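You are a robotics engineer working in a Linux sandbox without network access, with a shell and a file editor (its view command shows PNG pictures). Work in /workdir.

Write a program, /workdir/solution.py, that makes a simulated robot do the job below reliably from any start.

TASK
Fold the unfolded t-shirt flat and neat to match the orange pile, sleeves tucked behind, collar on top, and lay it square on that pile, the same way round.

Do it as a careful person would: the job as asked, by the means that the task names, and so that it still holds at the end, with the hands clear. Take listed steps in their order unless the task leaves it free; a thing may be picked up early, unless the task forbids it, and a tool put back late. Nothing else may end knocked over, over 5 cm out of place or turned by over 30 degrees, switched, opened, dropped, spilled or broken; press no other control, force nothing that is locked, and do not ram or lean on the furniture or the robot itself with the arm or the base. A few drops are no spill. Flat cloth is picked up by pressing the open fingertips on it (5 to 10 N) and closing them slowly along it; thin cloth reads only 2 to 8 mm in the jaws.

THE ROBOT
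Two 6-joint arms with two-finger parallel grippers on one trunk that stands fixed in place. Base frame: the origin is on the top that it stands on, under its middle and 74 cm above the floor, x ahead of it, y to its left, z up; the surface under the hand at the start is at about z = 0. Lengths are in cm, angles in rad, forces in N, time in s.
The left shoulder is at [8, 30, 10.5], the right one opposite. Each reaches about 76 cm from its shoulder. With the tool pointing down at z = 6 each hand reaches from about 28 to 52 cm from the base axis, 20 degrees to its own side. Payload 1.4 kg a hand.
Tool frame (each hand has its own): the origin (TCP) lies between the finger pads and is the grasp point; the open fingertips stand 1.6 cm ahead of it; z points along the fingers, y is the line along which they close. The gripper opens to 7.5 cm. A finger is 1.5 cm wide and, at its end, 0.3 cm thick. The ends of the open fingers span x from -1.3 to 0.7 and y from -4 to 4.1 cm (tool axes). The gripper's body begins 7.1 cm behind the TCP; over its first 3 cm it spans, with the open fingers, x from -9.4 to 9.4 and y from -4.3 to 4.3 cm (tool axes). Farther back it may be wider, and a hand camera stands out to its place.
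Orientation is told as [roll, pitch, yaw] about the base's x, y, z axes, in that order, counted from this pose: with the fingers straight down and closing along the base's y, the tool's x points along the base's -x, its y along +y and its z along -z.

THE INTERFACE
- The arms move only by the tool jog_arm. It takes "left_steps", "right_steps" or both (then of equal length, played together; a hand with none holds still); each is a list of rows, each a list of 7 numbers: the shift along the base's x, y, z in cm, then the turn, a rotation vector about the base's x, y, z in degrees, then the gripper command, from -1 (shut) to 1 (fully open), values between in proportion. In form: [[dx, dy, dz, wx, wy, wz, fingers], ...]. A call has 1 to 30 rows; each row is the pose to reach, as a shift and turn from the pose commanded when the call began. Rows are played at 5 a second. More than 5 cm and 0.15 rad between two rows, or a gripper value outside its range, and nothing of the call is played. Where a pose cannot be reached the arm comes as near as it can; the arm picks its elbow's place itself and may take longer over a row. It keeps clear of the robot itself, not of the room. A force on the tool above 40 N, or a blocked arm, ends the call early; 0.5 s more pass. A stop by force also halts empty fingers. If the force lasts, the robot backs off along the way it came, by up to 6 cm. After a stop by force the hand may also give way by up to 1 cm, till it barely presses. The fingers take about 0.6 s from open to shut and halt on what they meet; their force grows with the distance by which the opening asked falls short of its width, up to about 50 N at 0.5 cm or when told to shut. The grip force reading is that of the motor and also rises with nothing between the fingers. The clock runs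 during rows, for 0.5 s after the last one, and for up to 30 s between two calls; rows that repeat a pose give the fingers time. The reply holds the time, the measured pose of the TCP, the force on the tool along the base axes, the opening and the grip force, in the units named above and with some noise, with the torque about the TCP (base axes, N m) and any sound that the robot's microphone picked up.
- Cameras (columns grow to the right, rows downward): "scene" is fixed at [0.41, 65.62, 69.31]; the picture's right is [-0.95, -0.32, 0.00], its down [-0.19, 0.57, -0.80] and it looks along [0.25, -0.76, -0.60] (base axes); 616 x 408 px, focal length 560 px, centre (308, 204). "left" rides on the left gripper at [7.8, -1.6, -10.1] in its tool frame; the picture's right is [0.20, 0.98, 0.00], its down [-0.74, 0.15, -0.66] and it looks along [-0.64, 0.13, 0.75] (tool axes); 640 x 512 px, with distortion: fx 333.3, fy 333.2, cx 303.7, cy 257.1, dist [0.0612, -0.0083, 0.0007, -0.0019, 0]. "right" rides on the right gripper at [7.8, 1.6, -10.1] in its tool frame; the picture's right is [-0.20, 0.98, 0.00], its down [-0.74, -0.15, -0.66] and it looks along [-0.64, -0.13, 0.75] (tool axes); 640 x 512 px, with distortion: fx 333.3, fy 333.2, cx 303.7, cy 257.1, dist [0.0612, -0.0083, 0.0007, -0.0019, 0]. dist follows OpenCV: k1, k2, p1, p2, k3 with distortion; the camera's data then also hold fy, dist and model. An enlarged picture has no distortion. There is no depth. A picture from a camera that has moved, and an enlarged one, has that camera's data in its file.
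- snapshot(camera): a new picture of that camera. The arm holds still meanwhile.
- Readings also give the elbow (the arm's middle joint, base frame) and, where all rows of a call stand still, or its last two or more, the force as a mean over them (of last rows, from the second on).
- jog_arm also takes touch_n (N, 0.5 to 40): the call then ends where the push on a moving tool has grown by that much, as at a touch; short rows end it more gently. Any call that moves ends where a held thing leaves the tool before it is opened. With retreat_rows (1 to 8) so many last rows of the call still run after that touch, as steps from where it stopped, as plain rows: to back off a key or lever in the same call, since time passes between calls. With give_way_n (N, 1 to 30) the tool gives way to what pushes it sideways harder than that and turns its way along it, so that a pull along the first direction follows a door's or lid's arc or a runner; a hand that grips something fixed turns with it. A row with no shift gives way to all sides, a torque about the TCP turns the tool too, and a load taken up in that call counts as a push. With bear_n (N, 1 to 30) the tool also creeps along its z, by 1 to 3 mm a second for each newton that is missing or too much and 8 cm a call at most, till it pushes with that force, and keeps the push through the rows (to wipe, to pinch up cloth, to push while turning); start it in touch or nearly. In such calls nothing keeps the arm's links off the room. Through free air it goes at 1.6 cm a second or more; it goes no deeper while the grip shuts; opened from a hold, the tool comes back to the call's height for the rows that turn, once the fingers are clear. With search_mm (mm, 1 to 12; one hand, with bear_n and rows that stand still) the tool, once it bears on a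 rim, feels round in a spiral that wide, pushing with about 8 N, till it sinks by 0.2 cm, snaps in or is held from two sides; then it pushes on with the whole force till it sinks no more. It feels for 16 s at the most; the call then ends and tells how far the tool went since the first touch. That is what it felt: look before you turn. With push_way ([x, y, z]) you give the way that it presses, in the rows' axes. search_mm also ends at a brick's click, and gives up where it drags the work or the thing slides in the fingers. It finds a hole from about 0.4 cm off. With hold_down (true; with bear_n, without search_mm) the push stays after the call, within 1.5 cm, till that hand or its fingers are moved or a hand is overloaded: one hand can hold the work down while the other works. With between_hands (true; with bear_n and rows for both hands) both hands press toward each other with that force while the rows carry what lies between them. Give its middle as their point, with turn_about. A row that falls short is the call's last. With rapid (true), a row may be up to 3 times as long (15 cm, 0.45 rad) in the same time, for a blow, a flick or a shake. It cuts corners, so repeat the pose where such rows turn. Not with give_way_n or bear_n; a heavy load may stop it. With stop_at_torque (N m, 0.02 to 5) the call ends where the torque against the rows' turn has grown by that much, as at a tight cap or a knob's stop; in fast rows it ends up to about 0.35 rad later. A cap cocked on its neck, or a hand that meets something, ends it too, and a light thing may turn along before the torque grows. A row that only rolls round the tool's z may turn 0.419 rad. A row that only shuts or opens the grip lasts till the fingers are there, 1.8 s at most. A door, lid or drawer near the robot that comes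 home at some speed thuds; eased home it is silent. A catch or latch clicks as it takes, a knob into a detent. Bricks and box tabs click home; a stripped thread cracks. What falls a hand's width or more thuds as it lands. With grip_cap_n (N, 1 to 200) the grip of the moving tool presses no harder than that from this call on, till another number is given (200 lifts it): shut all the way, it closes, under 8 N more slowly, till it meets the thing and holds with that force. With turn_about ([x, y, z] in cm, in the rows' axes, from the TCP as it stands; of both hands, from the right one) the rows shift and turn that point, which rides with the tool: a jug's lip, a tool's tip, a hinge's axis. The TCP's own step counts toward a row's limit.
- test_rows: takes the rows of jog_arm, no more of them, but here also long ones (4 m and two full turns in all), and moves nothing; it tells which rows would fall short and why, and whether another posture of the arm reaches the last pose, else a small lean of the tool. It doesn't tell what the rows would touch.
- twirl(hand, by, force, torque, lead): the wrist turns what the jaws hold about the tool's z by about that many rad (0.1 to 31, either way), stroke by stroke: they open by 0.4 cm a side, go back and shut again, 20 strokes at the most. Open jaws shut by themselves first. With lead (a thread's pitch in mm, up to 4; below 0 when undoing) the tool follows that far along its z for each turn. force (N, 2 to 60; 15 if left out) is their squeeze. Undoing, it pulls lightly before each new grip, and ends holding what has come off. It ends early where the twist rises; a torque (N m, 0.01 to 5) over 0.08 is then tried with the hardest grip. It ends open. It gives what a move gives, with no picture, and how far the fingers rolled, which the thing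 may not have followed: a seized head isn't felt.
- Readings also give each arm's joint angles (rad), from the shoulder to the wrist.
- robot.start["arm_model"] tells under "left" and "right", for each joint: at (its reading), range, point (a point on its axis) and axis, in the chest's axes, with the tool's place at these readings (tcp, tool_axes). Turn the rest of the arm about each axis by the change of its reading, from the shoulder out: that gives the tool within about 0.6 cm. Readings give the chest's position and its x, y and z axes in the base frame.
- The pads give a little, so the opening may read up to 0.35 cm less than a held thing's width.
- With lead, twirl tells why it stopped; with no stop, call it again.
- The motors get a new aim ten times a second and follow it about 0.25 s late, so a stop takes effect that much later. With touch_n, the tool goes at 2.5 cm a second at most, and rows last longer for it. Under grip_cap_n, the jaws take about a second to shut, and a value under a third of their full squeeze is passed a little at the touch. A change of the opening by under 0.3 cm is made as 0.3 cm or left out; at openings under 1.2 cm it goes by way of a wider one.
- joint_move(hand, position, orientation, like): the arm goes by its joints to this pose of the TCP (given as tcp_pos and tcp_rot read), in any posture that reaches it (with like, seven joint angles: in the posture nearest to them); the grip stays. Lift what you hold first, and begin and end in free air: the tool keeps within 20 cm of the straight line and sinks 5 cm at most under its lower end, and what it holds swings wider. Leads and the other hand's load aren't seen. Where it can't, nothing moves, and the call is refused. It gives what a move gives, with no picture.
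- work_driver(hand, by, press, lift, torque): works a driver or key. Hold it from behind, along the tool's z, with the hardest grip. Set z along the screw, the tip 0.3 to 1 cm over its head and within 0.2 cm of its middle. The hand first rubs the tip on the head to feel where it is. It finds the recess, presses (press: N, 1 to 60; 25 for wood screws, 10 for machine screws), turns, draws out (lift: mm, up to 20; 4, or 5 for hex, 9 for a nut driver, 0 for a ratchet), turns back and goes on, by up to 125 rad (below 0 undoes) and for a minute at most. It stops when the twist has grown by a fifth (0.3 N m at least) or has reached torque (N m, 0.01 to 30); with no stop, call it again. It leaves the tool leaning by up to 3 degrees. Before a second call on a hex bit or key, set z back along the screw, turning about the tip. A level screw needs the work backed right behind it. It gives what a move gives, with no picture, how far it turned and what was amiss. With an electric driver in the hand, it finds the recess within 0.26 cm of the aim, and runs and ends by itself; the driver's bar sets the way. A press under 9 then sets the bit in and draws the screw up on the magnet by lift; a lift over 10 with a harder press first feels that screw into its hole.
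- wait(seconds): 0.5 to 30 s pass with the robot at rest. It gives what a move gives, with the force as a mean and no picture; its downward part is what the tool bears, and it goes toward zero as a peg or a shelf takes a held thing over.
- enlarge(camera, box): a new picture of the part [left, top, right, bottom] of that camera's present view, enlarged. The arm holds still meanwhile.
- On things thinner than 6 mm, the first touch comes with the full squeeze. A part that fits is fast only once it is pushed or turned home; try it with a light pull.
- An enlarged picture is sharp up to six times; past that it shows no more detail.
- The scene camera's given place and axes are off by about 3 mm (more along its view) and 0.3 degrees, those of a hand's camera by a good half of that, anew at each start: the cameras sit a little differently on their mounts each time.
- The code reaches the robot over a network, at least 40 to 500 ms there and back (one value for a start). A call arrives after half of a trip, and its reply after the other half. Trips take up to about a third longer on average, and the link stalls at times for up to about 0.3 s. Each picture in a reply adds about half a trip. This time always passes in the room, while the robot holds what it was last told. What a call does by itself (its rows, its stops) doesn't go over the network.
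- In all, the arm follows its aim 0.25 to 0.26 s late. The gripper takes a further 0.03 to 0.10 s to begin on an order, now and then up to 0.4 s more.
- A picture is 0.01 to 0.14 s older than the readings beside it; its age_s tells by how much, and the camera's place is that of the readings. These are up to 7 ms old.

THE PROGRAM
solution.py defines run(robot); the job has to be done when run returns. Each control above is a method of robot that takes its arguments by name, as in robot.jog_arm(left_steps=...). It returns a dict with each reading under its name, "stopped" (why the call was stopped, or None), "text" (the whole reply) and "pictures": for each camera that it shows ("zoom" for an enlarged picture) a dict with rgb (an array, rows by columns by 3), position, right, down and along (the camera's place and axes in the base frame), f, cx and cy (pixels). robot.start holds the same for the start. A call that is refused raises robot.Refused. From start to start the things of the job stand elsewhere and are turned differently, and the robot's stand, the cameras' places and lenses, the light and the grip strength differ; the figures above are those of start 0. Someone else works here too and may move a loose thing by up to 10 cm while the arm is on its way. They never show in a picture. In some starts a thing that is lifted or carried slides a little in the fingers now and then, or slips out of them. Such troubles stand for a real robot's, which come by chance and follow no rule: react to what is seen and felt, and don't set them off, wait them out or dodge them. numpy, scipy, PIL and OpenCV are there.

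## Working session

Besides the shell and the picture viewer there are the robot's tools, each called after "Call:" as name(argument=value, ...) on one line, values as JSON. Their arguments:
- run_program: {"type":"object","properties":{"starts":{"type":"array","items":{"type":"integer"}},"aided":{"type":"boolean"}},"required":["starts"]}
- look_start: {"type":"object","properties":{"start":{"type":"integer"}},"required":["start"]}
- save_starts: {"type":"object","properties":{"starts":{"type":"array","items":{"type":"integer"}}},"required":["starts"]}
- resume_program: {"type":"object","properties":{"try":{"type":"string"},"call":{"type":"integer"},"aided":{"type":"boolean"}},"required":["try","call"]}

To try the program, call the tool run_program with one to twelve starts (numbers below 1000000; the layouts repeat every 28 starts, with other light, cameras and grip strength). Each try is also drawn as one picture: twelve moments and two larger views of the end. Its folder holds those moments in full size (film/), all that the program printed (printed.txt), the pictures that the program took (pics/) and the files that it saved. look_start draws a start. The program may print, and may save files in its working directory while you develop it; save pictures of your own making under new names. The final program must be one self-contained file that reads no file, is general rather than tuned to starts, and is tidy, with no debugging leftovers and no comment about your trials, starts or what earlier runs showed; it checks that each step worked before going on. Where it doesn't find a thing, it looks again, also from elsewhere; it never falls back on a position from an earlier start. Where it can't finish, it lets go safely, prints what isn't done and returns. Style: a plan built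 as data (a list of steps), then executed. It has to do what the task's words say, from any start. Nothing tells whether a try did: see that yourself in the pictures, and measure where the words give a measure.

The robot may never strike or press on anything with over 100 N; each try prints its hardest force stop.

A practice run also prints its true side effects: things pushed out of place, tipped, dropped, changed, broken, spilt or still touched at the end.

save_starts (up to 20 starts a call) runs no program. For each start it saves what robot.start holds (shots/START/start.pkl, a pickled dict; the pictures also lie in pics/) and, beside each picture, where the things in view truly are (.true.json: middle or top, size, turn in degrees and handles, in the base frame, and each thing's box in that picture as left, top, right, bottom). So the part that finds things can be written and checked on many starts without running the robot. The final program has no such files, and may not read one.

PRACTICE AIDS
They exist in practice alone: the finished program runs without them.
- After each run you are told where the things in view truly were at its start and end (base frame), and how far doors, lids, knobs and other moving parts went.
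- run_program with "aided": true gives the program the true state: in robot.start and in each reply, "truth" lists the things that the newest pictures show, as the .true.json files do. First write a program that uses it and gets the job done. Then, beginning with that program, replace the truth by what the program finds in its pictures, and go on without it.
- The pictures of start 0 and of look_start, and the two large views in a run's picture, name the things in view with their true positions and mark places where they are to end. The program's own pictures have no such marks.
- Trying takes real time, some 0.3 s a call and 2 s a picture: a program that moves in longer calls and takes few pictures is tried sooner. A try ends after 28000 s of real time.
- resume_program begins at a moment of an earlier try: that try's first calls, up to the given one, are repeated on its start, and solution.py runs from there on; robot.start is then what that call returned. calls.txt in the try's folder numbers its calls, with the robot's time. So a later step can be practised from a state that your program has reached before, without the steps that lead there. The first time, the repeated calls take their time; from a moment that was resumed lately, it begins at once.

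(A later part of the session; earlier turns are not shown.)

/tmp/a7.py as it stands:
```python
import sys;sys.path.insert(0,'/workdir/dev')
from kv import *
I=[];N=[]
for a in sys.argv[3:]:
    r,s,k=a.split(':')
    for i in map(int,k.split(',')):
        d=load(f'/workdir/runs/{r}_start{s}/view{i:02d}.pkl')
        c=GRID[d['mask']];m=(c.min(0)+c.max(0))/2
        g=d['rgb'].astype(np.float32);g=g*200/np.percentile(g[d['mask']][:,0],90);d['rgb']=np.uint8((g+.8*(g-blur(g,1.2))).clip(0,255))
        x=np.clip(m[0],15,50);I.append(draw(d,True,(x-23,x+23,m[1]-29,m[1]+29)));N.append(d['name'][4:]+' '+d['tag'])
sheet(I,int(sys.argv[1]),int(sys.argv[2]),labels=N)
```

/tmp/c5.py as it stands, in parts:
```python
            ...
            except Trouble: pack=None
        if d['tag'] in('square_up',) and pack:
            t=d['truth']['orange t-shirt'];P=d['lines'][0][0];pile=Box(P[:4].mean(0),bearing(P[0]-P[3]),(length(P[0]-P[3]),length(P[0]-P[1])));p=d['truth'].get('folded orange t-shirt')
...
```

```bash
cd /workdir && cat src/f_job.py
```

```text
# ------------------------------------------------------------------------------------------------ the job

WIDTH = 17.4                                # to which the sides are folded in; the last fold spreads them again
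BIAS = 0.4                                  # how far to the left of the collar the middle of that width lies
CUFF, SKIRT = 15.0, 37.0                    # how far below the collar the sleeves and the sides are taken to fold them in
NAPE = 7.0                                  # about how far from the middle the collar end is taken
BITE = 4.2                                  # the opening for that: enough to catch the folded-in shoulders too
SHEAR = 1.0                                 # how far the lower half stays behind when the folded shirt is drawn leftward
CORNER = 52.0                               # the bearing along which the corner of the fold is pinched
LEAD = np.array([-0.8, 0.1])                # how far that corner is drawn past its place, as it gathers in the fingers
PACK_HEIGHT = 2.5
PATIENCE = 2400.0                           # after that many seconds, a fold is no longer undone for small flaws


def failed(**checks):
    return " and ".join(name for name, good in checks.items() if not good)


class Job:
    """The steps of the job. Each looks whether it has worked, and raises Trouble if not."""

    def __init__(self, robot):
        self.arms = Arms(robot)
        self.table = Table(self.arms)
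        self.where = self.shirt = self.flat = self.pack = None
        self.held_at, self.trailed, self.grasps, self.missed = FOOT[LEFT][:2], False, 0, []

    def require(self, good, passable, trouble):
        if not (good or passable and self.arms.last["time"] > PATIENCE):
            raise Trouble(trouble)

    def look(self, z=0.6, near=None):
        """Finds the shirt where it was left, or anywhere on the table. If it is nowhere, it may be on the pile."""
        for guess in (self.where, Box((38, 20), 0, (60, 110)).cells()):
            with suppress(Trouble):
                self.shirt = Shirt(*self.table.find_shirt(guess, z), near)
                self.where = grown(self.shirt.mask, 2.0)
                return self.shirt
        self.held_at = self.table.pile.outside(self.arms.rng.uniform(-5, 5, 2))
        raise Trouble("the shirt is not in sight")

    def survey(self):
        self.where = length(GRID - self.table.survey()) < 15

    def find_pile(self):
        self.table.find_pile()

    def take_out(self):
        """Takes the shirt from the tub, reaching a little deeper each time, unless it lies on the table already."""
        arms = self.arms
        cells = GRID[self.look(6.0).mask]
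        if np.mean(sample(self.table.clearance, cells) > 3.5) > 0.2:
            return
        middle, z = cells.mean(0), max(5.0 - 1.2 * self.grasps, 2.5)
        self.grasps += 1
        with arms.heedless():
            arms.hover({LEFT: arms.grasp_plan(LEFT, at(middle, z), 90 + bearing(middle - FOOT[LEFT][:2]))[2]}, 6.5, 10.0)
            arms.open([LEFT], 0)
            arms.shift([LEFT], UP * 12)
        if not arms.holds(LEFT):
            raise Trouble("the grasp caught nothing")
        self.trail(40.0)

    def trail(self, lift=20.0):
        """Lifts the shirt with the left hand and lays it out in a line, lowest point first."""
        arms = self.arms
        line = self.table.place([(s, t) for s in range(0, 56, 5) for t in (-9, 9)],
                                [([RIGHT], (3, 0), 56), ([LEFT], (-3, 0), 58), ([LEFT], (53, 0), 56)], range(75, 106, 5))
        start, bend, end = line.outside([(-5, 0), (15, 0), (54, 0)])
        foot, here = FOOT[LEFT][:2], arms.tip(LEFT)[:2]
        midway = (here + start) / 2 - foot
        up = [at(here, lift), at(foot + midway * max(1, 32 / length(midway)), (lift + DIAGONAL) / 2), at(start, DIAGONAL + 1)]
        down = [at(bend, DIAGONAL - 10), at(end, 2.5)]
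        self.held_at, self.trailed = end, True
        arms.carry([{LEFT: arms.swung(LEFT, p)} for p in up], 20.0, hold=3, stiff=LOOSE)
        self.where = Box(line.outside((27, 0)), line.heading, (62, 26)).cells()
        arms.carry([{LEFT: arms.swung(LEFT, p)} for p in down], 18.0, stiff=LOOSE)
        arms.let_go([LEFT], gap=4.5)

    def ends(self):
        """The end of the trailed shirt that hung lowest, and the other one."""
        lowest = self.shirt.farthest(self.held_at)
        return lowest, self.shirt.farthest(lowest)

    def next_hold(self):
        """Where to take the shirt next. An open one comes to lie face down if taken by the sleeve that is then left."""
        shirt, edge = self.shirt, self.shirt.edge
        point = self.ends()[0]
        if shirt.is_open and not self.trailed:
            point = shirt.frame.outside(SLEEVE * [1, -1 if shirt.face_up else 1])
        edge = edge[(sample(self.table.clearance, edge) > 3.5) & (length(edge - FOOT[LEFT][:2]) < 61)]
        for near in edge[np.argsort(length(edge - point))][::10]:
            place, close = shirt.tip(near)
            untried = all(length(place - missed) > 4 for missed in self.missed)
            if untried and self.arms.grasp_plan(LEFT, at(place, 1.2), close)[1] < 0.7:
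                return place, close
        raise Trouble("no edge of the shirt lies clear on the table")

    def draw_out(self):
        """Hangs the shirt from its lowest point until it lies stretched from a sleeve to a corner of the hem."""
        self.look()
        for enough in (44.5, 44.5, 44.5, 43):
            hold = self.next_hold()
            self.missed.append(hold[0])
            self.arms.pinch({LEFT: hold}, 4.0)
            self.missed.clear()
            self.trail()
            self.look()
            if length(np.subtract(*self.ends())) > enough:
                return
        self.held_at = np.array([self.arms.rng.choice([-200, 200]), 20])
        raise Trouble("the shirt stays bunched")

    def lay(self, frame, width, drop):
        """Lifts the edge that both hands hold, stretches it, and lays the shirt out along the frame's heading."""
        arms = self.arms
        (left, _), (right, _) = poses = [arms.pose(h) for h in HANDS]
        now, was = (left + right)[:2] / 2, bearing(left - right)
        turn = wrap(frame.heading + 90 - was, 180)

        def key(middle, z, done=1.0):
            across = unit(was + done * turn) * width / 2
            return {h: (at(middle + SIDE[h] * across, z), turned(R, UP, done * turn)) for h, (_, R) in zip(HANDS, poses)}

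        start, stiff = frame.outside((drop, 0)), HINGED if width < 35 else LOOSE
        up = [key(now, 8, 0), key((2 * now + start) / 3, drop * 0.6, 0.5), key((now + 2 * start) / 3, drop + 6),
              key(start, drop + 2)]
        down = [key(start + t * (frame.middle - start), drop + 2 - (drop - 0.5) * t ** 1.2) for t in (0.25, 0.5, 0.75, 1)]
        arms.carry(up, 18.0, hold=3, stiff=stiff)
        arms.carry(down, 15.0, stiff=stiff)
        self.held_at, self.trailed = frame.outside((-100, 0)), False
        arms.let_go(HANDS, gap=4.0)
        arms.park(RIGHT)

    def stretch(self, ends, frame):
        """Takes the shirt by two of its ends and lays it out along the frame."""
        spots = {h: self.shirt.tip(p) for h, p in zip((RIGHT, LEFT), sorted(ends, key=lambda p: p[1]))}
        if sample(self.table.clearance, np.array([place for place, _ in spots.values()])).min() < 3.5:
            raise Trouble("an end of the shirt does not lie clear on the table")
        self.arms.pinch(spots, 4.0)
        self.where = Box(frame.outside((13, 0)), frame.heading, (38, 58)).cells()
        self.lay(frame, length(spots[LEFT][0] - spots[RIGHT][0]), 30.0)
        return self.look()

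    def spread(self):
        """Lays the shirt down by a sleeve and the far corner of the hem, which opens its top part."""
        frame = self.table.place([(0, -27), (0, 0), (0, 27), (15, -18), (15, 18), (29, -12), (29, 0), (29, 12)],
                                 [([RIGHT], (1, 24), 56), ([LEFT], (1, 24), 60), ([LEFT], (1, -24), 56),
                                  ([LEFT], (28, -8), 56), ([RIGHT], (28, 8), 56)], range(165, 196, 5))
        shirt = self.stretch(self.ends(), frame)
        held_by_sleeves = area(shirt.mask & Box(frame.outside((21, 0)), frame.heading, (2, 60)).cells()) > 2 * 29.5
        if held_by_sleeves and not shirt.is_open:
            sleeve, corner = (shirt.farthest(frame.outside(origin)) for origin in ((0, -100), (-100, 70)))
            shirt = self.stretch((sleeve, corner), frame)
        if not shirt.is_open:
            self.held_at = frame.outside((-100, 60 if area(shirt.view.print & shirt.mask) > 4 else -60))
            raise Trouble("the shirt did not fall open")
        if shirt.face_up:
            raise Trouble("the shirt lies face up")
        if area(shirt.mask) < 805:
            raise Trouble("the hem lies over a shoulder")

    def lay_flat(self):
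        """Holds the shirt up by its shoulders and lays it face down, with the collar toward the robot."""
        frame = self.table.place(np.concatenate([part[0].reshape(-1, 2)[::3] for part in (NECK, SLEEVES, SIDES, HEM)]),
                                 [([RIGHT], (2, -NAPE), 58), ([LEFT], (2, NAPE), 58), ([LEFT], SHOULDER, 58),
                                  ([RIGHT], SHOULDER * [1, -1], 60), ([RIGHT], (LENGTH, -SHOULDER[1]), 70),
                                  ([RIGHT], (30, -NAPE), 67), ([LEFT], (SKIRT, 15), 58), (HANDS, (SKIRT, -15), 58)],
                                 range(-35, 16, 5))
        held = SHOULDER[0] + INSET
        for passes in range(4):
            places = {h: SHOULDER * [1, SIDE[h]] if passes else self.shirt.bare_shoulder(SIDE[h]) for h in HANDS}
            self.arms.pinch({h: (*self.shirt.grip(p, 0, 1.4), (frame.outside(p), frame.heading))
                             for h, p in places.items()}, 3.2)
            width = max(length(self.arms.tip(LEFT) - self.arms.tip(RIGHT)), length(places[LEFT] - places[RIGHT]) - 0.7)
            middle = (held, (places[LEFT] + places[RIGHT])[1] / 2)
            self.where = grown(filled(frame.outside(PATTERN)), 2.0)
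            self.lay(Box(frame.outside(middle), frame.heading, (0, 0)), width + 0.8, LENGTH - held)
            shirt = self.look(near=frame)
            if shirt.face_up or area(shirt.mask) < 1150 or min(shirt.neck) < 0.55 or min(shirt.shoulders) < 0.45:
                raise Trouble("the shirt does not lie open and face down")
            self.flat = shirt.frame
            body = filled(shirt.frame.outside(PATTERN)) & (shirt.frame.inside(GRID)[..., 0] > 19)
            missing, sleeve = area(body & ~grown(shirt.mask, 2.0)), np.abs(shirt.span(CUFF - 2)).min()
            if shirt.is_flat and missing < 12 and sleeve > 17.3:
                return
        self.require(False, shirt.is_open and missing < 40, "the shirt does not lie flat")

    def flip(self, side, level, travel, ahead, rise, height):
        """Pinches a side's edge at a level of the shirt, turns it over like a page, and lets go of it farther in."""
        arms, frame = self.arms, self.shirt.frame
        held = edge = max(side * self.shirt.span(level))
        while held > edge - 5 and sample(self.table.clearance, frame.outside([(level, side * (held - INSET))])) < 4.5:
            held -= 0.3
        start, end = frame.outside([(level, side * (held - INSET)), (level + ahead, side * (2 * edge - travel - held + INSET))])
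        way = bearing(end - start)
        h = min(HANDS, key=lambda h: max(length(p - FOOT[h][:2]) for p in (start, end)) + 8 * (h == RIGHT))
        if h == RIGHT:
            arms.park(LEFT)
        arms.pinch({h: (start, way)}, 3.0)
        R, keys = arms.pose(h)[1], []
        for angle in np.linspace(0, np.pi, 7)[1:]:
            t = (1 - np.cos(angle)) / 2
            z = 0.5 + (height - 0.5) * t + rise * length(end - start) / 2 * np.sin(angle)
            keys.append({h: (at(start + t * (end - start), z), turned(R, at(unit(way + 90), 0), 40 * t))})
        arms.carry(keys, 10.0, hold=1)
        arms.open([h], 3.5)
        tip, R = arms.pose(h)
        arms.carry([{h: (tip + at(unit(way) * ahead, up), R)} for ahead, up in ((2, 2), (3, 8))])
        if h == RIGHT:
            arms.park(RIGHT)
        shirt = self.look(near=frame)
        shirt.frame = Box(shirt.frame.middle, self.flat.heading, (0, 0))
        return max(side * shirt.span(level))

    def fold_hem(self, side):
        """Folds the lower part of one side onto the back. A flap of less than 6 cm would spring open again."""
        fold = WIDTH / 2 + side * BIAS
        for _ in range(2):
            edge = max(side * self.shirt.span(SKIRT))
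            if self.flip(side, SKIRT, 2 * np.clip(edge - fold, 6.3, 8.0), 0.0, 0.8, 1.8) < fold + 3:
                return
        raise Trouble("the side does not stay folded in")

    def fold_sleeve(self, side, last):
        """Folds a sleeve onto the back, allowing for what is crumpled of it; the last one to the shirt's width."""
        far, edge = np.sort(side * self.shirt.span(CUFF))
        fold = WIDTH / 2 + side * BIAS
        fold += last * np.clip(far + WIDTH - fold, -1, 1)
        lies_free = sample(self.table.clearance, self.shirt.frame.outside([(CUFF, side * edge)]))[0] > 3
        travel = 2 * (edge - fold) + 0.5 + 0.8 * np.clip(22 - edge, 0, 4) * lies_free
        if self.flip(side, CUFF, travel, -1.8, 0.6, 2.0 + 0.8 * last) > fold + 3:
            raise Trouble("the sleeve did not stay folded in")

    def check_strip(self):
        spans = np.array([self.shirt.span(level) for level in range(7, 38, 3)])
        widths, bend = spans[:, 1] - spans[:, 0], np.abs(spans.mean(1) - spans.mean()).max()
        self.require(widths.max() < WIDTH + 3 and widths[:6].mean() > WIDTH - 1.7 and bend < 2.0,
                     widths.max() < WIDTH + 5, "the folded sides are not straight")

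    def hem_ahead(self, strip):
        """How far along the strip its hem lies, as the hands see it while they hold the collar above it."""
        steps, ends, slants = np.arange(26, 48, CELL), [], []
        lines = strip.outside(np.stack(np.broadcast_arrays(steps, np.arange(-7, 7.5)[:, None]), -1))
        for p in map(self.table.snapshot, HANDS):
            orange, wood, clear = (sample(m, lines) > 0.5 for m in p.from_above(p.orange, p.wood, p.clear, z=0.8))
            for line, edge in zip(lines, (orange & clear)[:, :-8] & ~orange[:, 1:-7] & (wood & clear)[:, 8:]):
                if edge.any():
                    ends.append(steps[np.flatnonzero(edge)[-1]])
                    slants.append(length(line[np.flatnonzero(edge)[-1]] - p.eye[:2]) / p.eye[2])
        return float(np.median(np.array(ends)[np.argsort(slants)[:15]])) if len(ends) > 2 else None

    def fold_in_half(self):
        """Carries the collar end over to the hem with both hands. Lifting it draws the hem nearer."""
        arms, shirt = self.arms, self.shirt
        box = Box.around(shirt.mask, shirt.frame.heading)
        strip = shirt.frame = Box(box.outside((box.inside(shirt.frame.middle)[0], 0)), box.heading, (0, 0))
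        right, left = shirt.span(6.0)
        across = {h: (left + right) / 2 + SIDE[h] * max((left - right) / 2 - 1.5, 6.8) for h in HANDS}
        held = np.mean([shirt.span(t, 1)[0] for t in across.values()]) + BITE / 2
        arms.pinch({h: (strip.outside((held, across[h])), strip.heading) for h in HANDS}, BITE)
        was = {h: arms.pose(h)[1] for h in HANDS}

        def key(ahead, z, aside=-SHEAR):
            return {h: (at(strip.outside((ahead, across[h] + 0.3 * SIDE[h] + aside)), z), was[h]) for h in HANDS}

        arms.carry([key(held + s, z, 0.0) for s, z in ((0, 3), (2, 12), (5, 20), (16, 17))], 10.0, 2, HINGED)
        end = (self.hem_ahead(strip) or shirt.span(0, 1)[1] - 5.5) - held + 2.8
        arms.carry([key(end - 10, 13), key(end - 2.5, 7), key(end, 2.5)], 8.0, hold=1, stiff=HINGED)
        arms.open(HANDS, 3.0)
        arms.carry([key(end + 4.5, 3), key(end + 4, 12)], 10.0, stiff=HINGED)
        arms.park(RIGHT)
        self.pack = Box(strip.outside((end + held - 7, 0)), strip.heading, (22, WIDTH))

    def check_pack(self):
        view, mask = self.table.find_stack(self.pack, PACK_HEIGHT, self.table.pile.cells(3.0))
        self.pack, self.where = Pack(view, mask, self.pack.heading), grown(mask, 2.0)
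        pack, larger = self.pack, self.pack.size - self.table.pile.size
        flaws = failed(size=(larger > (-2.2, -1.2)).all() and larger.max() < 2.3, shape=pack.fill > 0.86 and pack.jut < 2.0,
                       print=abs(pack.emblem[1] + SHEAR) < 2.0 and pack.collar_end > 10.0)
        self.require(not flaws, pack.jut < 3.0, f"the folded shirt is wrong in its {flaws}")

    def stack(self):
        """Draws the folded shirt onto the pile by a corner of its fold, on a curve along which it swings into line."""
        arms, pack, pile = self.arms, self.pack, self.table.pile
        corner, turn = (pack.size / 2 - 2.3) * [-1, 1], wrap(pile.heading + 1.5 - pack.heading)
        start, goal = pack.outside(corner), pile.outside(corner + LEAD)
        self.held_at = start
        arms.pinch({LEFT: (start, pack.heading + CORNER, (goal, pile.heading + CORNER))}, 4.5, 0.5)
        R, bend, keys = arms.pose(LEFT)[1], pile.outside((13.7, -0.42 * pile.inside(start)[0])), []
        for t in np.linspace(0, 1, 12)[1:]:
            point = (1 - t) ** 3 * start + 3 * t * (1 - t) * bend + t ** 3 * goal
            off_pile = length(np.maximum(np.abs(pile.inside(point)) - pile.size / 2, 0))
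            z = min(np.interp(off_pile, [1, 11], [10, 3]), 6 + 0.45 * length(goal - point))
            keys.append({LEFT: (at(point, z), turned(R, UP, turn * min(1, 2 * t)))})
        try:
            arms.carry(keys, 9.0, hold=1)
        finally:
            self.held_at = arms.tip(LEFT)[:2]
        arms.spread_out([LEFT], 5.2)

    def check_stack(self):
        """Measures the outline of shirt and pile together: how far the shirt overhangs, and how much it leaves bare."""
        pack, pile = self.pack, self.table.pile
        both = Pack(*self.table.find_stack(pile, PILE_HEIGHT + 1.3), pile.heading)
        self.held_at = both.middle
        overhangs = np.abs(np.percentile(pile.inside(both.edge), [6, 94], axis=0)) - pile.size / 2
        bare = max(both.fold_end - pack.fold_end, both.size[1] - pack.size[1], 0)
        flaws = failed(size=(both.size - pile.size < (3.0, 2.6)).all(), shape=both.fill > 0.89 and both.jut < 1.9,
                       collar=(both if overhangs[1, 0] > 0.3 else pack).collar_end > 10.8, print=abs(both.emblem[1]) < 2.1,
                       place=max(overhangs.max(), bare) < 2.4, turn=abs(wrap(both.heading - pile.heading)) < 5.4)
        self.require(not flaws, True, f"the shirt on the pile is wrong in its {flaws}")
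        print(f"The shirt lies on the pile of {pile.size[0]:.1f} by {pile.size[1]:.1f} cm. It overhangs by "
              f"{overhangs.max():.1f} cm and leaves {bare:.1f} cm bare at most.")
        if flaws:
            print(f"Not done: the shirt on the pile is still wrong in its {flaws}")

    def take_back(self):
        """Takes the shirt off the pile again, if that is where it was left."""
        pile = self.table.pile
        if (np.abs(pile.inside(self.held_at)) < pile.size / 2 + 4).all():
            self.arms.pinch({LEFT: (self.held_at, 90 + bearing(self.held_at - FOOT[LEFT][:2]))}, 4.5, PILE_HEIGHT + 0.5)
            self.trail(45.0)
            self.table.find_pile()
```

```bash
cd /workdir && cat src/d_table.py src/e_shirt.py
```

```text
# ------------------------------------------------------------------------------------------------ the table

PILE_HEIGHT = 4.2
# For each picture of the survey: the hand, the middle and size of what it looks at, and the side that its camera is on.
SURVEY = [(LEFT, (52, 55), (30, 56), None), (LEFT, (22, 62), (34, 44), None), (RIGHT, (50, 0), (30, 50), 0),
          (RIGHT, (50, 5), (30, 36), 1), (RIGHT, (50, 0), (30, 36), -1), (RIGHT, (46, -2), None, 0),
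          (RIGHT, (22, -14), (28, 50), None), (LEFT, (22, 48), (32, 40), None), (LEFT, (26, 12), (30, 50), None),
          (LEFT, (50, 10), (30, 50), 0), (LEFT, (48, 5), (30, 36), 1), (LEFT, (48, 15), (30, 36), -1),
          (LEFT, (46, 12), None, 0), (LEFT, (46, 12), None, 1), (LEFT, (46, 12), None, -1)]


def filled(polygon):
    """The cells inside a polygon."""
    corners = np.int32(np.round((polygon - MAP_LO)[:, ::-1] / CELL * 16))
    return cv2.fillPoly(np.zeros(MAP_SHAPE, np.uint8), [corners], 1, shift=4) > 0


def outline(mask):
    contours = cv2.findContours(mask.astype(np.uint8), cv2.RETR_EXTERNAL, cv2.CHAIN_APPROX_NONE)[0]
    return MAP_LO + CELL * max(contours, key=len)[:, 0, ::-1]


def area(mask):
    return np.count_nonzero(mask) * CELL ** 2


def see_through(pictures, z):
    """The cells of the level z through which some picture shows bare table."""
    clear = np.zeros(MAP_SHAPE, bool)
    for p in pictures:
        wood = p.from_above(p.wood, z=z)[0] > 0.9
        clear |= grown(grown(wood, -0.6), 0.6) & (length(GRID - p.eye[:2]) < 2 * (p.eye[2] - z))
    return grown(grown(grown(clear, 1.0), -4.5), 3.5)


class Box:
    """A rectangle on the table: its middle, the bearing of its length, and its length and width."""

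    def __init__(self, middle, heading, size):
        self.middle, self.heading, self.size = np.asarray(middle, float), heading, np.asarray(size, float)

    @classmethod
    def around(cls, mask, toward):
        """The box whose sides fit the mask's outline best, headed as nearly as may be to the bearing `toward`."""
        edge = outline(mask)

        def sides(heading):
            points = spun(edge, -heading)
            lo, hi = np.percentile(points, [6, 94], axis=0)
            return np.minimum(np.minimum(np.abs(points - lo), np.abs(points - hi)).min(1), 1.0).mean(), heading, lo, hi

        _, heading, lo, hi = min((sides(toward + turn) for turn in np.arange(-45, 45, 0.5)), key=lambda s: s[0])
        return cls(spun((lo + hi) / 2, heading), heading, hi - lo)

    def outside(self, points):
        """Places given along and across the box, in the base frame."""
        return self.middle + spun(points, self.heading)

    def inside(self, points):
        return spun(points - self.middle, -self.heading)

    def corners(self):
        return self.outside(np.array([(1, 1), (1, -1), (-1, -1), (-1, 1)]) * self.size / 2)

    def cells(self, margin=0.0):
        return filled(Box(self.middle, self.heading, self.size + 2 * margin).corners())


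class Pack(Box):
    """The box around a folded shirt or a stack of them, how well they fill it, and where the print on top lies in it."""

    def __init__(self, view, mask, toward):
        box = Box.around(mask, toward)
        super().__init__(box.middle, box.heading, box.size)
        if area(view.print & mask) < 12:
            raise Trouble("the print does not show on top")
        self.edge, self.emblem = outline(mask), self.inside(GRID[view.print & mask]).mean(0)
        self.fill = area(mask & self.cells()) / self.size.prod()
        self.jut = (np.abs(self.inside(self.edge)) - self.size / 2).max()
        self.fold_end, self.collar_end = self.size[0] / 2 + self.emblem[0] * np.array([1, -1])


class View:
    """The level plane at height z, put together from pictures; each place mostly from the one that sees it steepest."""

    def __init__(self, pictures, z=0.5):
        total, weight = 0.0, np.full(MAP_SHAPE, 1e-12)
        for p in pictures:
            colours, clear = p.from_above(np.dstack([p.data["rgb"], p.orange]), p.clear, z=z)
            w = np.minimum(depth(clear > 0.9), 3.0) * np.exp(-4 * (length(GRID - p.eye[:2]) / (p.eye[2] - z)) ** 2)
            total, weight = total + colours * w[..., None], weight + w
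        self.rgb, self.seen = total[..., :3] / weight[..., None], weight > 0.015
        self.orange = (total[..., 3] / weight > 0.5) & self.seen
        self.cloth = grown(grown(binary_fill_holes(self.orange), -0.5), 0.5)
        self.print = self.cloth & ~self.orange & self.seen & (self.rgb[..., 1] > 0.7 * self.rgb[..., 0])


class Table:
    """Looks at the table with the hands' cameras, and keeps track of where it is bare and where the pile lies."""

    def __init__(self, arms):
        self.arms, self.grain, self.pile = arms, None, None
        self.clearance = None                # how far each place lies from the things on the table

    def snapshot(self, h):
        arms = self.arms
        picture = Picture(arms.robot.snapshot(camera=h)["pictures"][h], arms.arm[h], arms.joints(h))
        if self.grain:
            self.grain.align(picture)
        picture.hide(np.r_[arms.balls(OTHER[h]), arms.balls(h)[:4]], np.r_[RADII, RADII[:4]])
        return picture

    def picture_from(self, h, q):
        self.arms.gap[h] = LOOKING_GAP
        self.arms.reach(h, q, hold=2)
        return self.snapshot(h)

    def survey(self):
        """Calibrates the arms, maps the bare table, and finds the pile. Returns where the shirt lies."""
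        arms, pictures, scenes = self.arms, [], []
        self.grain = None
        for i, (h, middle, size, side) in enumerate(SURVEY):
            if size:
                q = view_posture(arms, h, GRID[Box(middle, 0, size).cells()], side)
            else:
                q = arms.solve(h, at(middle, 17), axes(90 + 80 * side + bearing(middle - FOOT[h][:2])))[0]
            pictures.append(self.picture_from(h, q))
            if h == RIGHT and SURVEY[i + 1][0] == LEFT:
                arms.park(RIGHT)
            if i % 6 == 1 or i == len(SURVEY) - 1:
                scenes.append(Picture(arms.robot.snapshot(camera="scene")["pictures"]["scene"]))
        self.grain = calibrate([arms.arm[h] for h in HANDS], scenes, pictures)
        view = View(pictures, PILE_HEIGHT)
        found = sorted(blobs(view.cloth, 80)[:2], key=lambda b: area(b & view.print))
        if len(found) < 2:
            raise Trouble("the shirt and the pile are not both in sight")
        self.pile = Box.around(found[1], bearing(GRID[found[1]].mean(0) - GRID[found[1] & view.print].mean(0)))
        self.map_room(*(see_through(scenes + pictures, z) for z in (0.0, TUB_HEIGHT - 0.5)))
        return GRID[found[0]].mean(0)

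    def map_room(self, bare, open_above):
        """Keeps where the table is bare, and where nothing stands as high as a tub."""
        self.arms.walls = (np.percentile(GRID[bare][:, 0], 99.5) - 1, np.percentile(GRID[bare][:, 1], 0.5) - 2)
        open_above = open_above | self.pile.cells(2.5) | (GRID[..., 0] > self.arms.walls[0] - 12)
        self.clearance, from_tubs = depth(bare & open_above) - depth(~(bare & open_above)), depth(open_above)
        self.arms.room = lambda points: np.min(
            [np.hypot(np.maximum(sample(apart, points[..., :2]), 0), np.maximum(points[..., 2] - height, 0))
             for apart, height in ((self.clearance, PILE_HEIGHT - 1), (from_tubs, TUB_HEIGHT + 0.5))], 0)

    def find(self, guess, z, apart_from=None):
        """Takes pictures until the cloth that lies near the cells `guess` is wholly in them.

        Returns their view of the level z, the cloth's silhouette in it, and the pictures."""
        pictures, wanted = [], guess
        for _ in range(6):
            pictures.append(self.picture_from(LEFT, view_posture(self.arms, LEFT, GRID[wanted])))
            view = View(pictures, z)
            found = blobs(view.cloth if apart_from is None else view.cloth & ~apart_from, 80)
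            found = [b for b in found if area(b & grown(guess, 4.0 * len(pictures))) > 40]
            wanted = (grown(found[0], 1.0) if found else grown(guess, 4.0 * len(pictures))) & ~view.seen
            if found and area(wanted) < 0.5:
                return view, found[0], pictures
            wanted = grown(wanted, 3.0) | (guess & ~view.seen) if wanted.any() else guess
        raise Trouble("the cloth that was looked for is not in sight")

    def find_shirt(self, guess, z=0.6):
        return self.find(guess, z, self.pile.cells(3.0))[:2]

    def find_stack(self, guess, height, apart_from=None):
        """A view of the top of a flat-sided stack, and the place that the stack takes."""
        view, top, pictures = self.find(guess.cells(5.0), height, apart_from)
        foot = View(pictures, 0.0)
        return view, blobs(top & (foot.cloth | ~foot.seen), 0)[0]

    def find_pile(self):
        view, mask = self.find_stack(self.pile, PILE_HEIGHT)
        if area(view.print & mask) < 5:
            raise Trouble("the pile's print does not show")
        box = Box.around(mask, bearing(GRID[mask].mean(0) - GRID[view.print & mask].mean(0)))
        self.pile = Box(box.outside((0, -0.3)), box.heading + 1, box.size)

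    def place(self, footprint, reaches, headings):
        """The frame in which a footprint lies clearest of things, with each (hands, point, distance) in free reach."""
        origins = GRID[100:390:5, 250:650:5].reshape(-1, 1, 2)
        options = []
        for heading in headings:
            clearance = sample(self.clearance, origins + spun(footprint, heading))
            cost = np.maximum(0, 4 - clearance.min(1)) ** 2 + 0.001 * (heading - np.mean(headings)) ** 2
            for hands, point, most in reaches:
                spot = origins[:, 0] + spun(point, heading)
                far = np.min([length(spot - FOOT[h][:2]) for h in hands], 0)
                cramped = (6 - sample(self.clearance, spot)) * (1.0 if LEFT in hands else 1.6)
                cost += (np.maximum(0, [far + 3 - most, 21 - far, cramped]) ** 2).sum(0)
            options.append((cost.min(), Box(origins[np.argmin(cost), 0], heading, (0, 0))))
        return min(options, key=lambda o: o[0])[1]


# ------------------------------------------------------------------------------------------------ the shirt

# Half of the flat shirt's outline, along it from the collar and across it: neck, shoulder, sleeve, armpit and hem.
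HALF = np.array([(1.5, 0), (1.1, 2.8), (0, 5.0), (4.5, 12.7), (10.0, 23.8), (17.3, 21.0), (16.5, 16.0), (42.5, 16.0),
                 (42.5, 0)])
PATTERN = np.r_[HALF, HALF[::-1] * [1, -1]]
LENGTH = 42.5
DIAGONAL = 51.0                             # from a corner of the hem to the tip of the far sleeve
SHOULDER = np.array([5.4, 14.5])            # where a hand holds the top edge
SLEEVE = np.array([12.0, 23.0])             # where a hand holds the cuff
PRINT = np.array([15.0, 0.0])
INSET = 1.2                                 # how far inside an edge it is pinched


def edge_points(first, last):
    """Points along the pattern's outline between two of its corners, on both sides, and their inward normals."""
    points, normals = [], []
    for a, b in zip(HALF[first:last], HALF[first + 1:last + 1]):
        n = int(length(b - a)) + 1
        points += [a + (b - a) * (i + 0.5) / n for i in range(n)]
        normals += [unit(bearing(b - a) - 90)] * n
    return tuple(np.array([v, np.array(v) * [1, -1]]) for v in (points, normals))


NECK, SHOULDERS, SLEEVES, SIDES, HEM = (edge_points(*ends) for ends in ((0, 2), (2, 3), (3, 6), (6, 7), (7, 8)))


class Shirt:
    """The shirt's silhouette, and the place where the pattern of the flat shirt fits it best, if told `near` a frame."""

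    def __init__(self, view, mask, near=None):
        self.view, self.mask, self.edge = view, mask, outline(mask)
        self.inset = blur(depth(mask) - depth(~mask), 0.2)
        inward = self.inward(self.edge[::4])
        poses = np.concatenate([np.c_[self.edge[::4], inward + turn] for turn in range(-40, 41, 8)])
        poses[:, :2] -= HALF[0, 0] * unit(poses[:, 2]).T
        if near:
            strays = length(poses[:, :2] - near.middle) / 12 + np.abs(wrap(poses[:, 2] - near.heading)) / 30
            poses = poses[np.argsort(strays)[:80]]
        rng = np.random.default_rng(0)
        for keep, spread in ((30, 0.8), (10, 0.5), (5, 0.3), (3, 0.15)):
            poses = poses[np.argsort(-self.likeness(poses))[:keep]]
            poses = np.r_[poses, poses.repeat(60, 0) + rng.standard_normal((60 * keep, 3)) * [1, 1, 4] * spread]
        best = poses[np.argmax(self.likeness(poses))]
        self.frame = Box(best[:2], wrap(best[2]), (0, 0))
        self.neck, self.shoulders, self.sleeves, self.sides, self.hem = (
            self.matches(part, best[None], 1.0)[0] for part in (NECK, SHOULDERS, SLEEVES, SIDES, HEM))
        self.face_up = area(view.print & mask & (length(GRID - self.frame.outside(PRINT)) < 9)) > 4
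        signs = np.array([min(self.neck), min(self.shoulders), max(self.sleeves)])
        self.is_flat = area(mask) > 1280 and max(self.neck) > 0.8 and min(self.shoulders) > 0.4
        self.is_open = self.is_flat or (area(mask) > 600 and signs.min() > 0.4 and signs.sum() > 1.9)

    def inward(self, points):
        slope = [sample(self.inset, points + d) - sample(self.inset, points - d) for d in 1.5 * np.eye(2)]
        return np.degrees(np.arctan2(slope[1], slope[0]))

    def matches(self, part, poses, slack):
        """How well a part of the pattern's outline lies on the silhouette's, for each pose and either side."""
        c, s = unit(poses[:, 2])
        turn = np.array([[c, s], [-s, c]]).transpose(2, 0, 1)[:, None]
        on, within = (sample(self.inset, poses[:, None, None, :2] + p @ turn) for p in (part[0], part[0] + 1.5 * part[1]))
        return (np.exp(-0.5 * (on / slack) ** 2) * np.clip(within - on, 0, 1)).mean(2)

    def likeness(self, poses):
        weights = ((NECK, 1.5, 0.5), (SHOULDERS, 1.0, 0.7), (SLEEVES, 1.0, 1.0), (SIDES, 1.0, 1.0))
        return sum(weight * self.matches(part, poses, slack).mean(1) for part, weight, slack in weights)

    def grip(self, place, inward, inset=INSET):
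        """Where, and closing which way, to pinch the edge that lies near a place of the pattern."""
        line = self.frame.outside(place + np.arange(-4, 4, 0.2)[:, None] * unit(inward))
        return line[np.argmin(np.abs(sample(self.inset, line) - inset))], self.frame.heading + inward

    def bare_shoulder(self, side):
        """The place of the pattern at which to hold a shoulder, clear of a sleeve that is turned over onto it."""
        along, across = self.frame.inside(self.edge).T
        across = np.clip(max(side * across[along < 18]) - 8.5, 11.5, SHOULDER[1])
        return np.array([np.interp(across, HALF[2:5, 1], HALF[2:5, 0]), side * across])

    def tip(self, point, inset=1.5):
        """Where, and closing which way, to pinch a tip of the silhouette."""
        cells = GRID[self.mask]
        inward = bearing(cells[length(cells - point) < 4.0].mean(0) - point)
        return point + inset * unit(inward), inward

    def farthest(self, origin):
        return self.edge[np.argmax(length(self.edge - origin))]

    def span(self, level, axis=0):
        """Where the silhouette begins and ends on a line across the shirt or, with axis 1, along it."""
        steps = np.arange(-30, 55, 0.1)
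        lines = np.stack(np.broadcast_arrays(level + np.array([[-1.0], [0.0], [1.0]]), steps)[::1 - 2 * axis], -1)
        inside = sample(self.inset, self.frame.outside(lines)).mean(0) > 0
        if not inside.any():
            raise Trouble("the shirt does not have its shape")
        return steps[inside][[0, -1]]
```

```bash
cd /workdir && for f in runs/059_start*/; do echo "== $f"; grep -E "^STEP|^TROUBLE|WOULD" $f/log.txt | awk '/^STEP/{printf "%s@%d ", $2,$NF; next} {sub(/ line .*/,""); sub(/TROUBLE [a-z_]* Trouble/,"!!"); printf "%s | ", $0}' | sed -E 's/survey@0 take_out@[0-9]+ //; s/fold_hem@[0-9]+ fold_sleeve@[0-9]+ fold_hem@[0-9]+ fold_sleeve@[0-9]+/FOLDS/g; s/find_pile@[0-9]+ //g'; echo; done
```

```text
== runs/059_start150/
draw_out@148 spread@196 lay_flat@241 FOLDS check_strip@407 fold_in_half@407 check_pack@457 stack@462 check_stack@486 !!('the shirt on the pile is wrong in its size and place') | take_back@498 draw_out@539 spread@610 !!('the shirt lies face up') | draw_out@670 spread@711 !!('the shirt did not fall open') | draw_out@763 spread@801 lay_flat@850 FOLDS check_strip@1018 fold_in_half@1018 check_pack@1064 !!('the folded shirt is wrong in its size and print') | draw_out@1073 spread@1122 !!('the shirt lies face up') | draw_out@1177 spread@1226 lay_flat@1265 !!('the shirt does not lie open and face down') | 
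== runs/059_start151/
draw_out@141 spread@193 !!('the hem lies over a shoulder') | draw_out@294 spread@340 !!('the pinch caught nothing') | draw_out@384 spread@430 lay_flat@489 !!('the shirt does not lie open and face down') | draw_out@551 spread@618 !!('the shirt lies face up') | draw_out@681 spread@728 !!('the hem lies over a shoulder') | draw_out@774 spread@828 lay_flat@881 !!('the shirt does not lie open and face down') | draw_out@930 !!('a move was stopped: stopped in row 3 (left hand): the held thing left the tool; the commanded pose is now the measured one') | take_back@1009 take_out@1009 draw_out@1015 spread@1050 !!('the shirt did not fall open') | draw_out@1108 spread@1159 !!('the shirt lies face up') | draw_out@1206 
== runs/059_start152/
draw_out@139 spread@185 lay_flat@302 !!('the shirt does not lie open and face down') | draw_out@355 spread@398 lay_flat@457 !!('the shirt does not lie open and face down') | draw_out@523 spread@568 lay_flat@624 FOLDS check_strip@780 fold_in_half@780 check_pack@827 stack@831 check_stack@855 
== runs/059_start154/
draw_out@147 spread@195 !!('the hem lies over a shoulder') | draw_out@300 spread@346 !!('the shirt did not fall open') | draw_out@448 spread@542 !!('the shirt lies face up') | draw_out@601 spread@653 lay_flat@704 FOLDS check_strip@873 fold_in_half@873 check_pack@920 stack@925 check_stack@947 
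== runs/059_start155/
draw_out@140 spread@217 !!('the shirt did not fall open') | draw_out@264 spread@420 !!('the shirt did not fall open') | draw_out@464 spread@549 !!('the shirt lies face up') | draw_out@603 spread@685 !!('the shirt did not fall open') | draw_out@736 spread@780 lay_flat@831 !!('the shirt does not lie open and face down') | draw_out@879 spread@932 lay_flat@984 !!('the shirt does not lie open and face down') | draw_out@1038 spread@1083 !!('the shirt lies face up') | draw_out@1121 spread@1178 !!('the shirt did not fall open') | 
== runs/059_start157/
draw_out@140 spread@185 !!('the shirt did not fall open') | draw_out@281 spread@327 lay_flat@368 FOLDS check_strip@531 fold_in_half@531 check_pack@571 stack@574 check_stack@597 !!('the shirt on the pile is wrong in its place') | take_back@610 draw_out@650 spread@690 lay_flat@730 FOLDS check_strip@885 fold_in_half@885 check_pack@926 stack@933 check_stack@961 
== runs/059_start158/
draw_out@131 spread@217 !!('the shirt did not fall open') | draw_out@270 spread@351 !!('an end of the shirt does not lie clear on the table') | draw_out@354 spread@400 !!('the shirt lies face up') | draw_out@447 spread@501 !!('the shirt did not fall open') | draw_out@599 spread@639 !!('the shirt did not fall open') | draw_out@690 spread@822 !!('the shirt lies face up') | draw_out@865 spread@907 !!('an end of the shirt does not lie clear on the table') | draw_out@911 spread@969 !!('the shirt lies face up') | draw_out@1031 spread@1098 lay_flat@1147 FOLDS check_strip@1302 fold_in_half@1302 check_pack@1346 stack@1351 check_stack@1379 
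== runs/059_start159/
draw_out@130 spread@171 lay_flat@275 FOLDS check_strip@478 fold_in_half@478 check_pack@515 stack@519 check_stack@543 
== runs/059_start160/
draw_out@133 spread@227 !!('an end of the shirt does not lie clear on the table') | draw_out@231 spread@272 !!('the shirt did not fall open') | draw_out@325 spread@365 !!('the shirt did not fall open') | draw_out@416 spread@473 lay_flat@524 FOLDS check_strip@699 fold_in_half@699 check_pack@746 !!('the folded shirt is wrong in its size and print') | draw_out@756 spread@884 !!('the shirt lies face up') | draw_out@938 spread@1023 !!('the hem lies over a shoulder') | draw_out@1070 spread@1148 !!('the shirt did not fall open') | draw_out@1207 
== runs/059_start163/
draw_out@139 spread@191 lay_flat@283 !!('the shirt does not lie open and face down') | draw_out@335 spread@379 lay_flat@432 FOLDS check_strip@601 fold_in_half@601 check_pack@649 stack@654 check_stack@678 
== runs/059_start164/
draw_out@148 spread@194 lay_flat@248 !!('the shirt does not lie open and face down') | draw_out@303 spread@423 !!('the shirt did not fall open') | draw_out@476 spread@618 !!('the hem lies over a shoulder') | draw_out@706 spread@749 !!('the hem lies over a shoulder') | draw_out@793 spread@827 lay_flat@868 !!('the shirt does not lie open and face down') | draw_out@968 spread@1016 lay_flat@1066 FOLDS check_strip@1219 fold_in_half@1219 check_pack@1270 stack@1277 check_stack@1302 !!('the shirt on the pile is wrong in its size and place') | 
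== runs/059_start168/
draw_out@149 spread@203 lay_flat@272 FOLDS check_strip@468 fold_in_half@468 check_pack@522 !!('the folded shirt is wrong in its size and shape and print') | draw_out@537 spread@635 !!('the shirt did not fall open') | draw_out@696 spread@747 lay_flat@794 FOLDS check_strip@1040 fold_in_half@1040 !!('a move fell short') | draw_out@1080 spread@1126 !!('the shirt did not fall open') | draw_out@1183 spread@1241 lay_flat@1362 FOLDS check_strip@1566 fold_in_half@1566 !!('a move was stopped: stopped in row 4 (right hand): the held thing left the tool; the commanded pose is now the measured one') | 
```

```bash
cd /workdir && sed -i "s/'square_up'/'check_stack'/g" /tmp/c5.py && python /tmp/c5.py 059; grep -E "   stack|WOULD" runs/059*/log.txt | sed -E 's/runs.059_start//; s/.log.txt://'; A=$(grep -H "KEEP.*check_stack" runs/059*/log.txt | sed -E 's/runs.059_start([0-9]+).log.txt: +KEEP ([0-9]+).*/059:\1:\2/'); echo $A; python /tmp/a7.py 5 300 $A
```

```text
9/150:11 T  -2.1  -0.6   1.9  -0.5 |  -2.5  -1.2   0.7  -1.7 | r  -2   6 || max   3.6  -0.2   1.9   2.7 | pc   3.5  -0.3   0.7   2.5 | bare   4.2   1.2 | pr   0.0   0.5 d   0.2   1.0 h  2
9/152:20 T   0.9   1.1  -0.8  -0.1 |  -0.3  -0.3  -0.8  -1.4 | r  -7  -5 || max   1.6   1.1   1.3   1.0 | pc   0.8   0.9   0.4   0.0 | bare  -0.0  -0.8 | pr  -1.4  -0.3 d  -0.5   0.6 h -2
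9/154:23 T  -0.1  -0.1  -1.3  -1.3 |  -0.2  -0.7  -1.3  -1.7 | r  -3  -1 || max   0.9   0.5   0.5   1.3 | pc   0.4   0.4  -0.1   0.2 | bare   0.2  -0.4 | pr  -1.0   0.6 d  -0.4   0.5 h -1
9/157:15 T  -2.1   0.3   0.2  -0.4 |  -2.1  -0.2  -0.2  -1.9 | r  -6   1 || max   2.1   1.0   1.2   1.3 | pc   1.9   0.9   0.5   1.0 | bare   3.2   0.7 | pr  -0.6  -0.9 d   1.1   0.3 h  3
9/157:26 T   0.7  -1.0  -1.3   1.4 |  -0.4  -1.6  -1.3   0.6 | r  -4   5 || max   0.5   0.0   0.9   1.8 | pc  -0.1  -0.2   0.1   0.9 | bare   1.0   0.3 | pr  -0.5   1.0 d   0.3   2.2 h  1
9/158:38 T  -0.7  -0.2   1.3  -1.6 |  -2.2  -0.3   1.0  -1.8 | r  -0   7 || max   0.5   0.4   2.9   1.9 | pc   0.4  -0.4   1.7   0.9 | bare   1.6  -0.1 | pr   0.8  -0.7 d   1.2   1.0 h  3
9/159:13 T  -0.9   0.4  -0.9  -0.6 |  -1.5   0.3  -0.9  -0.9 | r   1   4 || max   0.2   1.8   1.5   0.7 | pc   0.2   1.7   0.7   0.6 | bare   0.2   1.2 | pr  -1.7  -0.3 d  -0.1   0.1 h  1
9/163:16 T  -0.4  -1.9   1.3   0.3 |  -1.2  -2.1   0.4   0.2 | r  -0   9 || max   0.7  -0.5   2.8   0.7 | pc   0.2  -0.6   1.7   0.6 | bare   0.9  -0.1 | pr   0.8   0.5 d   0.9   1.9 h  2
9/164:34 T  -1.6   1.4  -1.0  -1.1 |  -1.7   0.1  -1.0  -1.7 | r  -5   2 || max   3.1   1.8   0.4   2.2 | pc   2.9   1.3  -0.3   2.1 | bare   3.1   2.7 | pr  -1.0  -1.4 d  -0.2  -0.1 h -4
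150   stack [28.1 62.2] -23 [21.1 17.3] fill 0.96 print 31 [-2.2 -0. ] rel [0.3 0.2]
150   stack [53.9 25.4] -20 [19.8 18.5] fill 0.89 print 27 [-0.2 -0.5] rel [ 37.8 -24.1]
150   stack [27.2 63.7] -20 [25.2 19.6] fill 0.9 print 30 [ 1.3 -0.9] rel [-1.3  1.3]
150   stack [26.9 64.2] -20 [24. 20.] fill 0.9 print 31 [-3.7  1.7] rel [-1.9  1.6]
150   stack [27.2 64.7] -27 [24.3 19.3] fill 0.92 print 31 [-3.9  0.6] rel [0.1 0.8]
150   stack [54.5 23.8] -10 [18.7 19.8] fill 0.87 print 23 [-0.4 -0.3] rel [ 42.3 -24.9]
152   stack [17.6 68.9] 0 [20.8 17.4] fill 0.96 print 40 [-2.6 -0.1] rel [-0.1  0.4]
152   stack [49.4 27.2] -10 [21.4 18.8] fill 0.9 print 36 [-1.  -0.9] rel [ 30.8 -42.1]
152   stack [17.5 68.2] -1 [22.1 18. ] fill 0.96 print 35 [-1.3  0. ] rel [-0.1 -0.4]
154   stack [17.5 70.5] -2 [21.2 17. ] fill 0.96 print 31 [-2.1 -0.3] rel [-0.1  0.4]
154   stack [52.5 24.9] -4 [20.6 17.8] fill 0.92 print 32 [-0.6  0.1] rel [ 34.3 -45.6]
154   stack [17.3 69.9] 0 [21.4 17.4] fill 0.97 print 31 [-0.8  0.7] rel [-0.2 -0.1]
157   stack [21.3 51.5] 24 [21.  18.3] fill 0.96 print 35 [-2.4 -0.1] rel [0. 0.]
157   stack [49.7 16.6] -31 [20.4 19.5] fill 0.89 print 32 [-1.7 -1.3] rel [ 10.8 -43.3]
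157   stack [20.8 50.9] 28 [23.2 20.2] fill 0.93 print 30 [ 0.1 -0.9] rel [-0.7 -0.1]
157   stack [19.8 51.8] 24 [22.6 18.2] fill 0.95 print 36 [-3.1  0. ] rel [-1.3  1.2]
157   stack [19.7 51.7] 22 [22.8 18.2] fill 0.94 print 35 [-3. -0.] rel [-0.1  0.3]
157   stack [49.  14.8] -28 [20.9 18.7] fill 0.93 print 33 [-0.9 -1.2] rel [ 12.3 -45.1]
157   stack [19.7 51.9] 24 [22.5 19. ] fill 0.94 print 28 [-0.7  0.5] rel [0.1 0.5]
158   stack [26.5 41.5] 0 [21.  17.8] fill 0.97 print 37 [-2.5 -0.2] rel [0.1 0.2]
158   stack [42.6  0.8] -43 [20.9 18.6] fill 0.9 print 33 [-0.4 -1.8] rel [ 15.5 -40.6]
158   stack [27.2 41.6] 4 [23.  18.4] fill 0.93 print 29 [ 0.1 -1.2] rel [0.7 0.4]
159   stack [17.7 73. ] 0 [21.  17.2] fill 0.96 print 38 [-2.5 -0.2] rel [-0.6  0.4]
159   stack [49.1 28.7] -24 [20.6 18.2] fill 0.95 print 33 [-1.6 -0.4] rel [ 30.5 -44.6]
159   stack [17.9 72.1] 2 [21.7 19.4] fill 0.95 print 29 [-2.   0.4] rel [ 0.2 -0.6]
160   stack [16.8 67.2] -4 [21.  17.4] fill 0.96 print 38 [-2.5  0.2] rel [-0.5  0. ]
160   stack [50.6 25.9] -11 [19.9 19.9] fill 0.87 print 30 [-0.7  1.2] rel [ 35.8 -39.3]
163   stack [20.1 60.7] 29 [21. 18.] fill 0.97 print 36 [-2.4 -0.1] rel [0.1 0.3]
163   stack [52.8 30.1] -5 [21.3 18. ] fill 0.9 print 31 [-0.1 -1.4] rel [ 12.7 -42.6]
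163   stack [20.7 61.2] 32 [22.7 18. ] fill 0.96 print 31 [ 0.  -0.1] rel [0.8 0.5]
164   stack [18.6 54. ] -2 [21.5 17.9] fill 0.96 print 33 [-2.4 -0.1] rel [0.1 0.2]
164   stack [49.5 15.2] -34 [21.1 18.1] fill 0.96 print 32 [-0.7 -1.3] rel [ 31.4 -38. ]
164   stack [17.1 54.2] -4 [24.5 20.8] fill 0.92 print 26 [ 0.7 -1.9] rel [-1.5  0.6]
168   stack [18.9 65.3] -10 [21.1 17.3] fill 0.96 print 36 [-2.6 -0.3] rel [0.2 0.1]
168   stack [43.7 27.1] -27 [18.7 24.3] fill 0.86 print 24 [-1.9  3.9] rel [ 30.1 -33.8]
059:150:11 059:152:20 059:154:23 059:157:15 059:157:26 059:158:38 059:159:13 059:163:16 059:164:34
```

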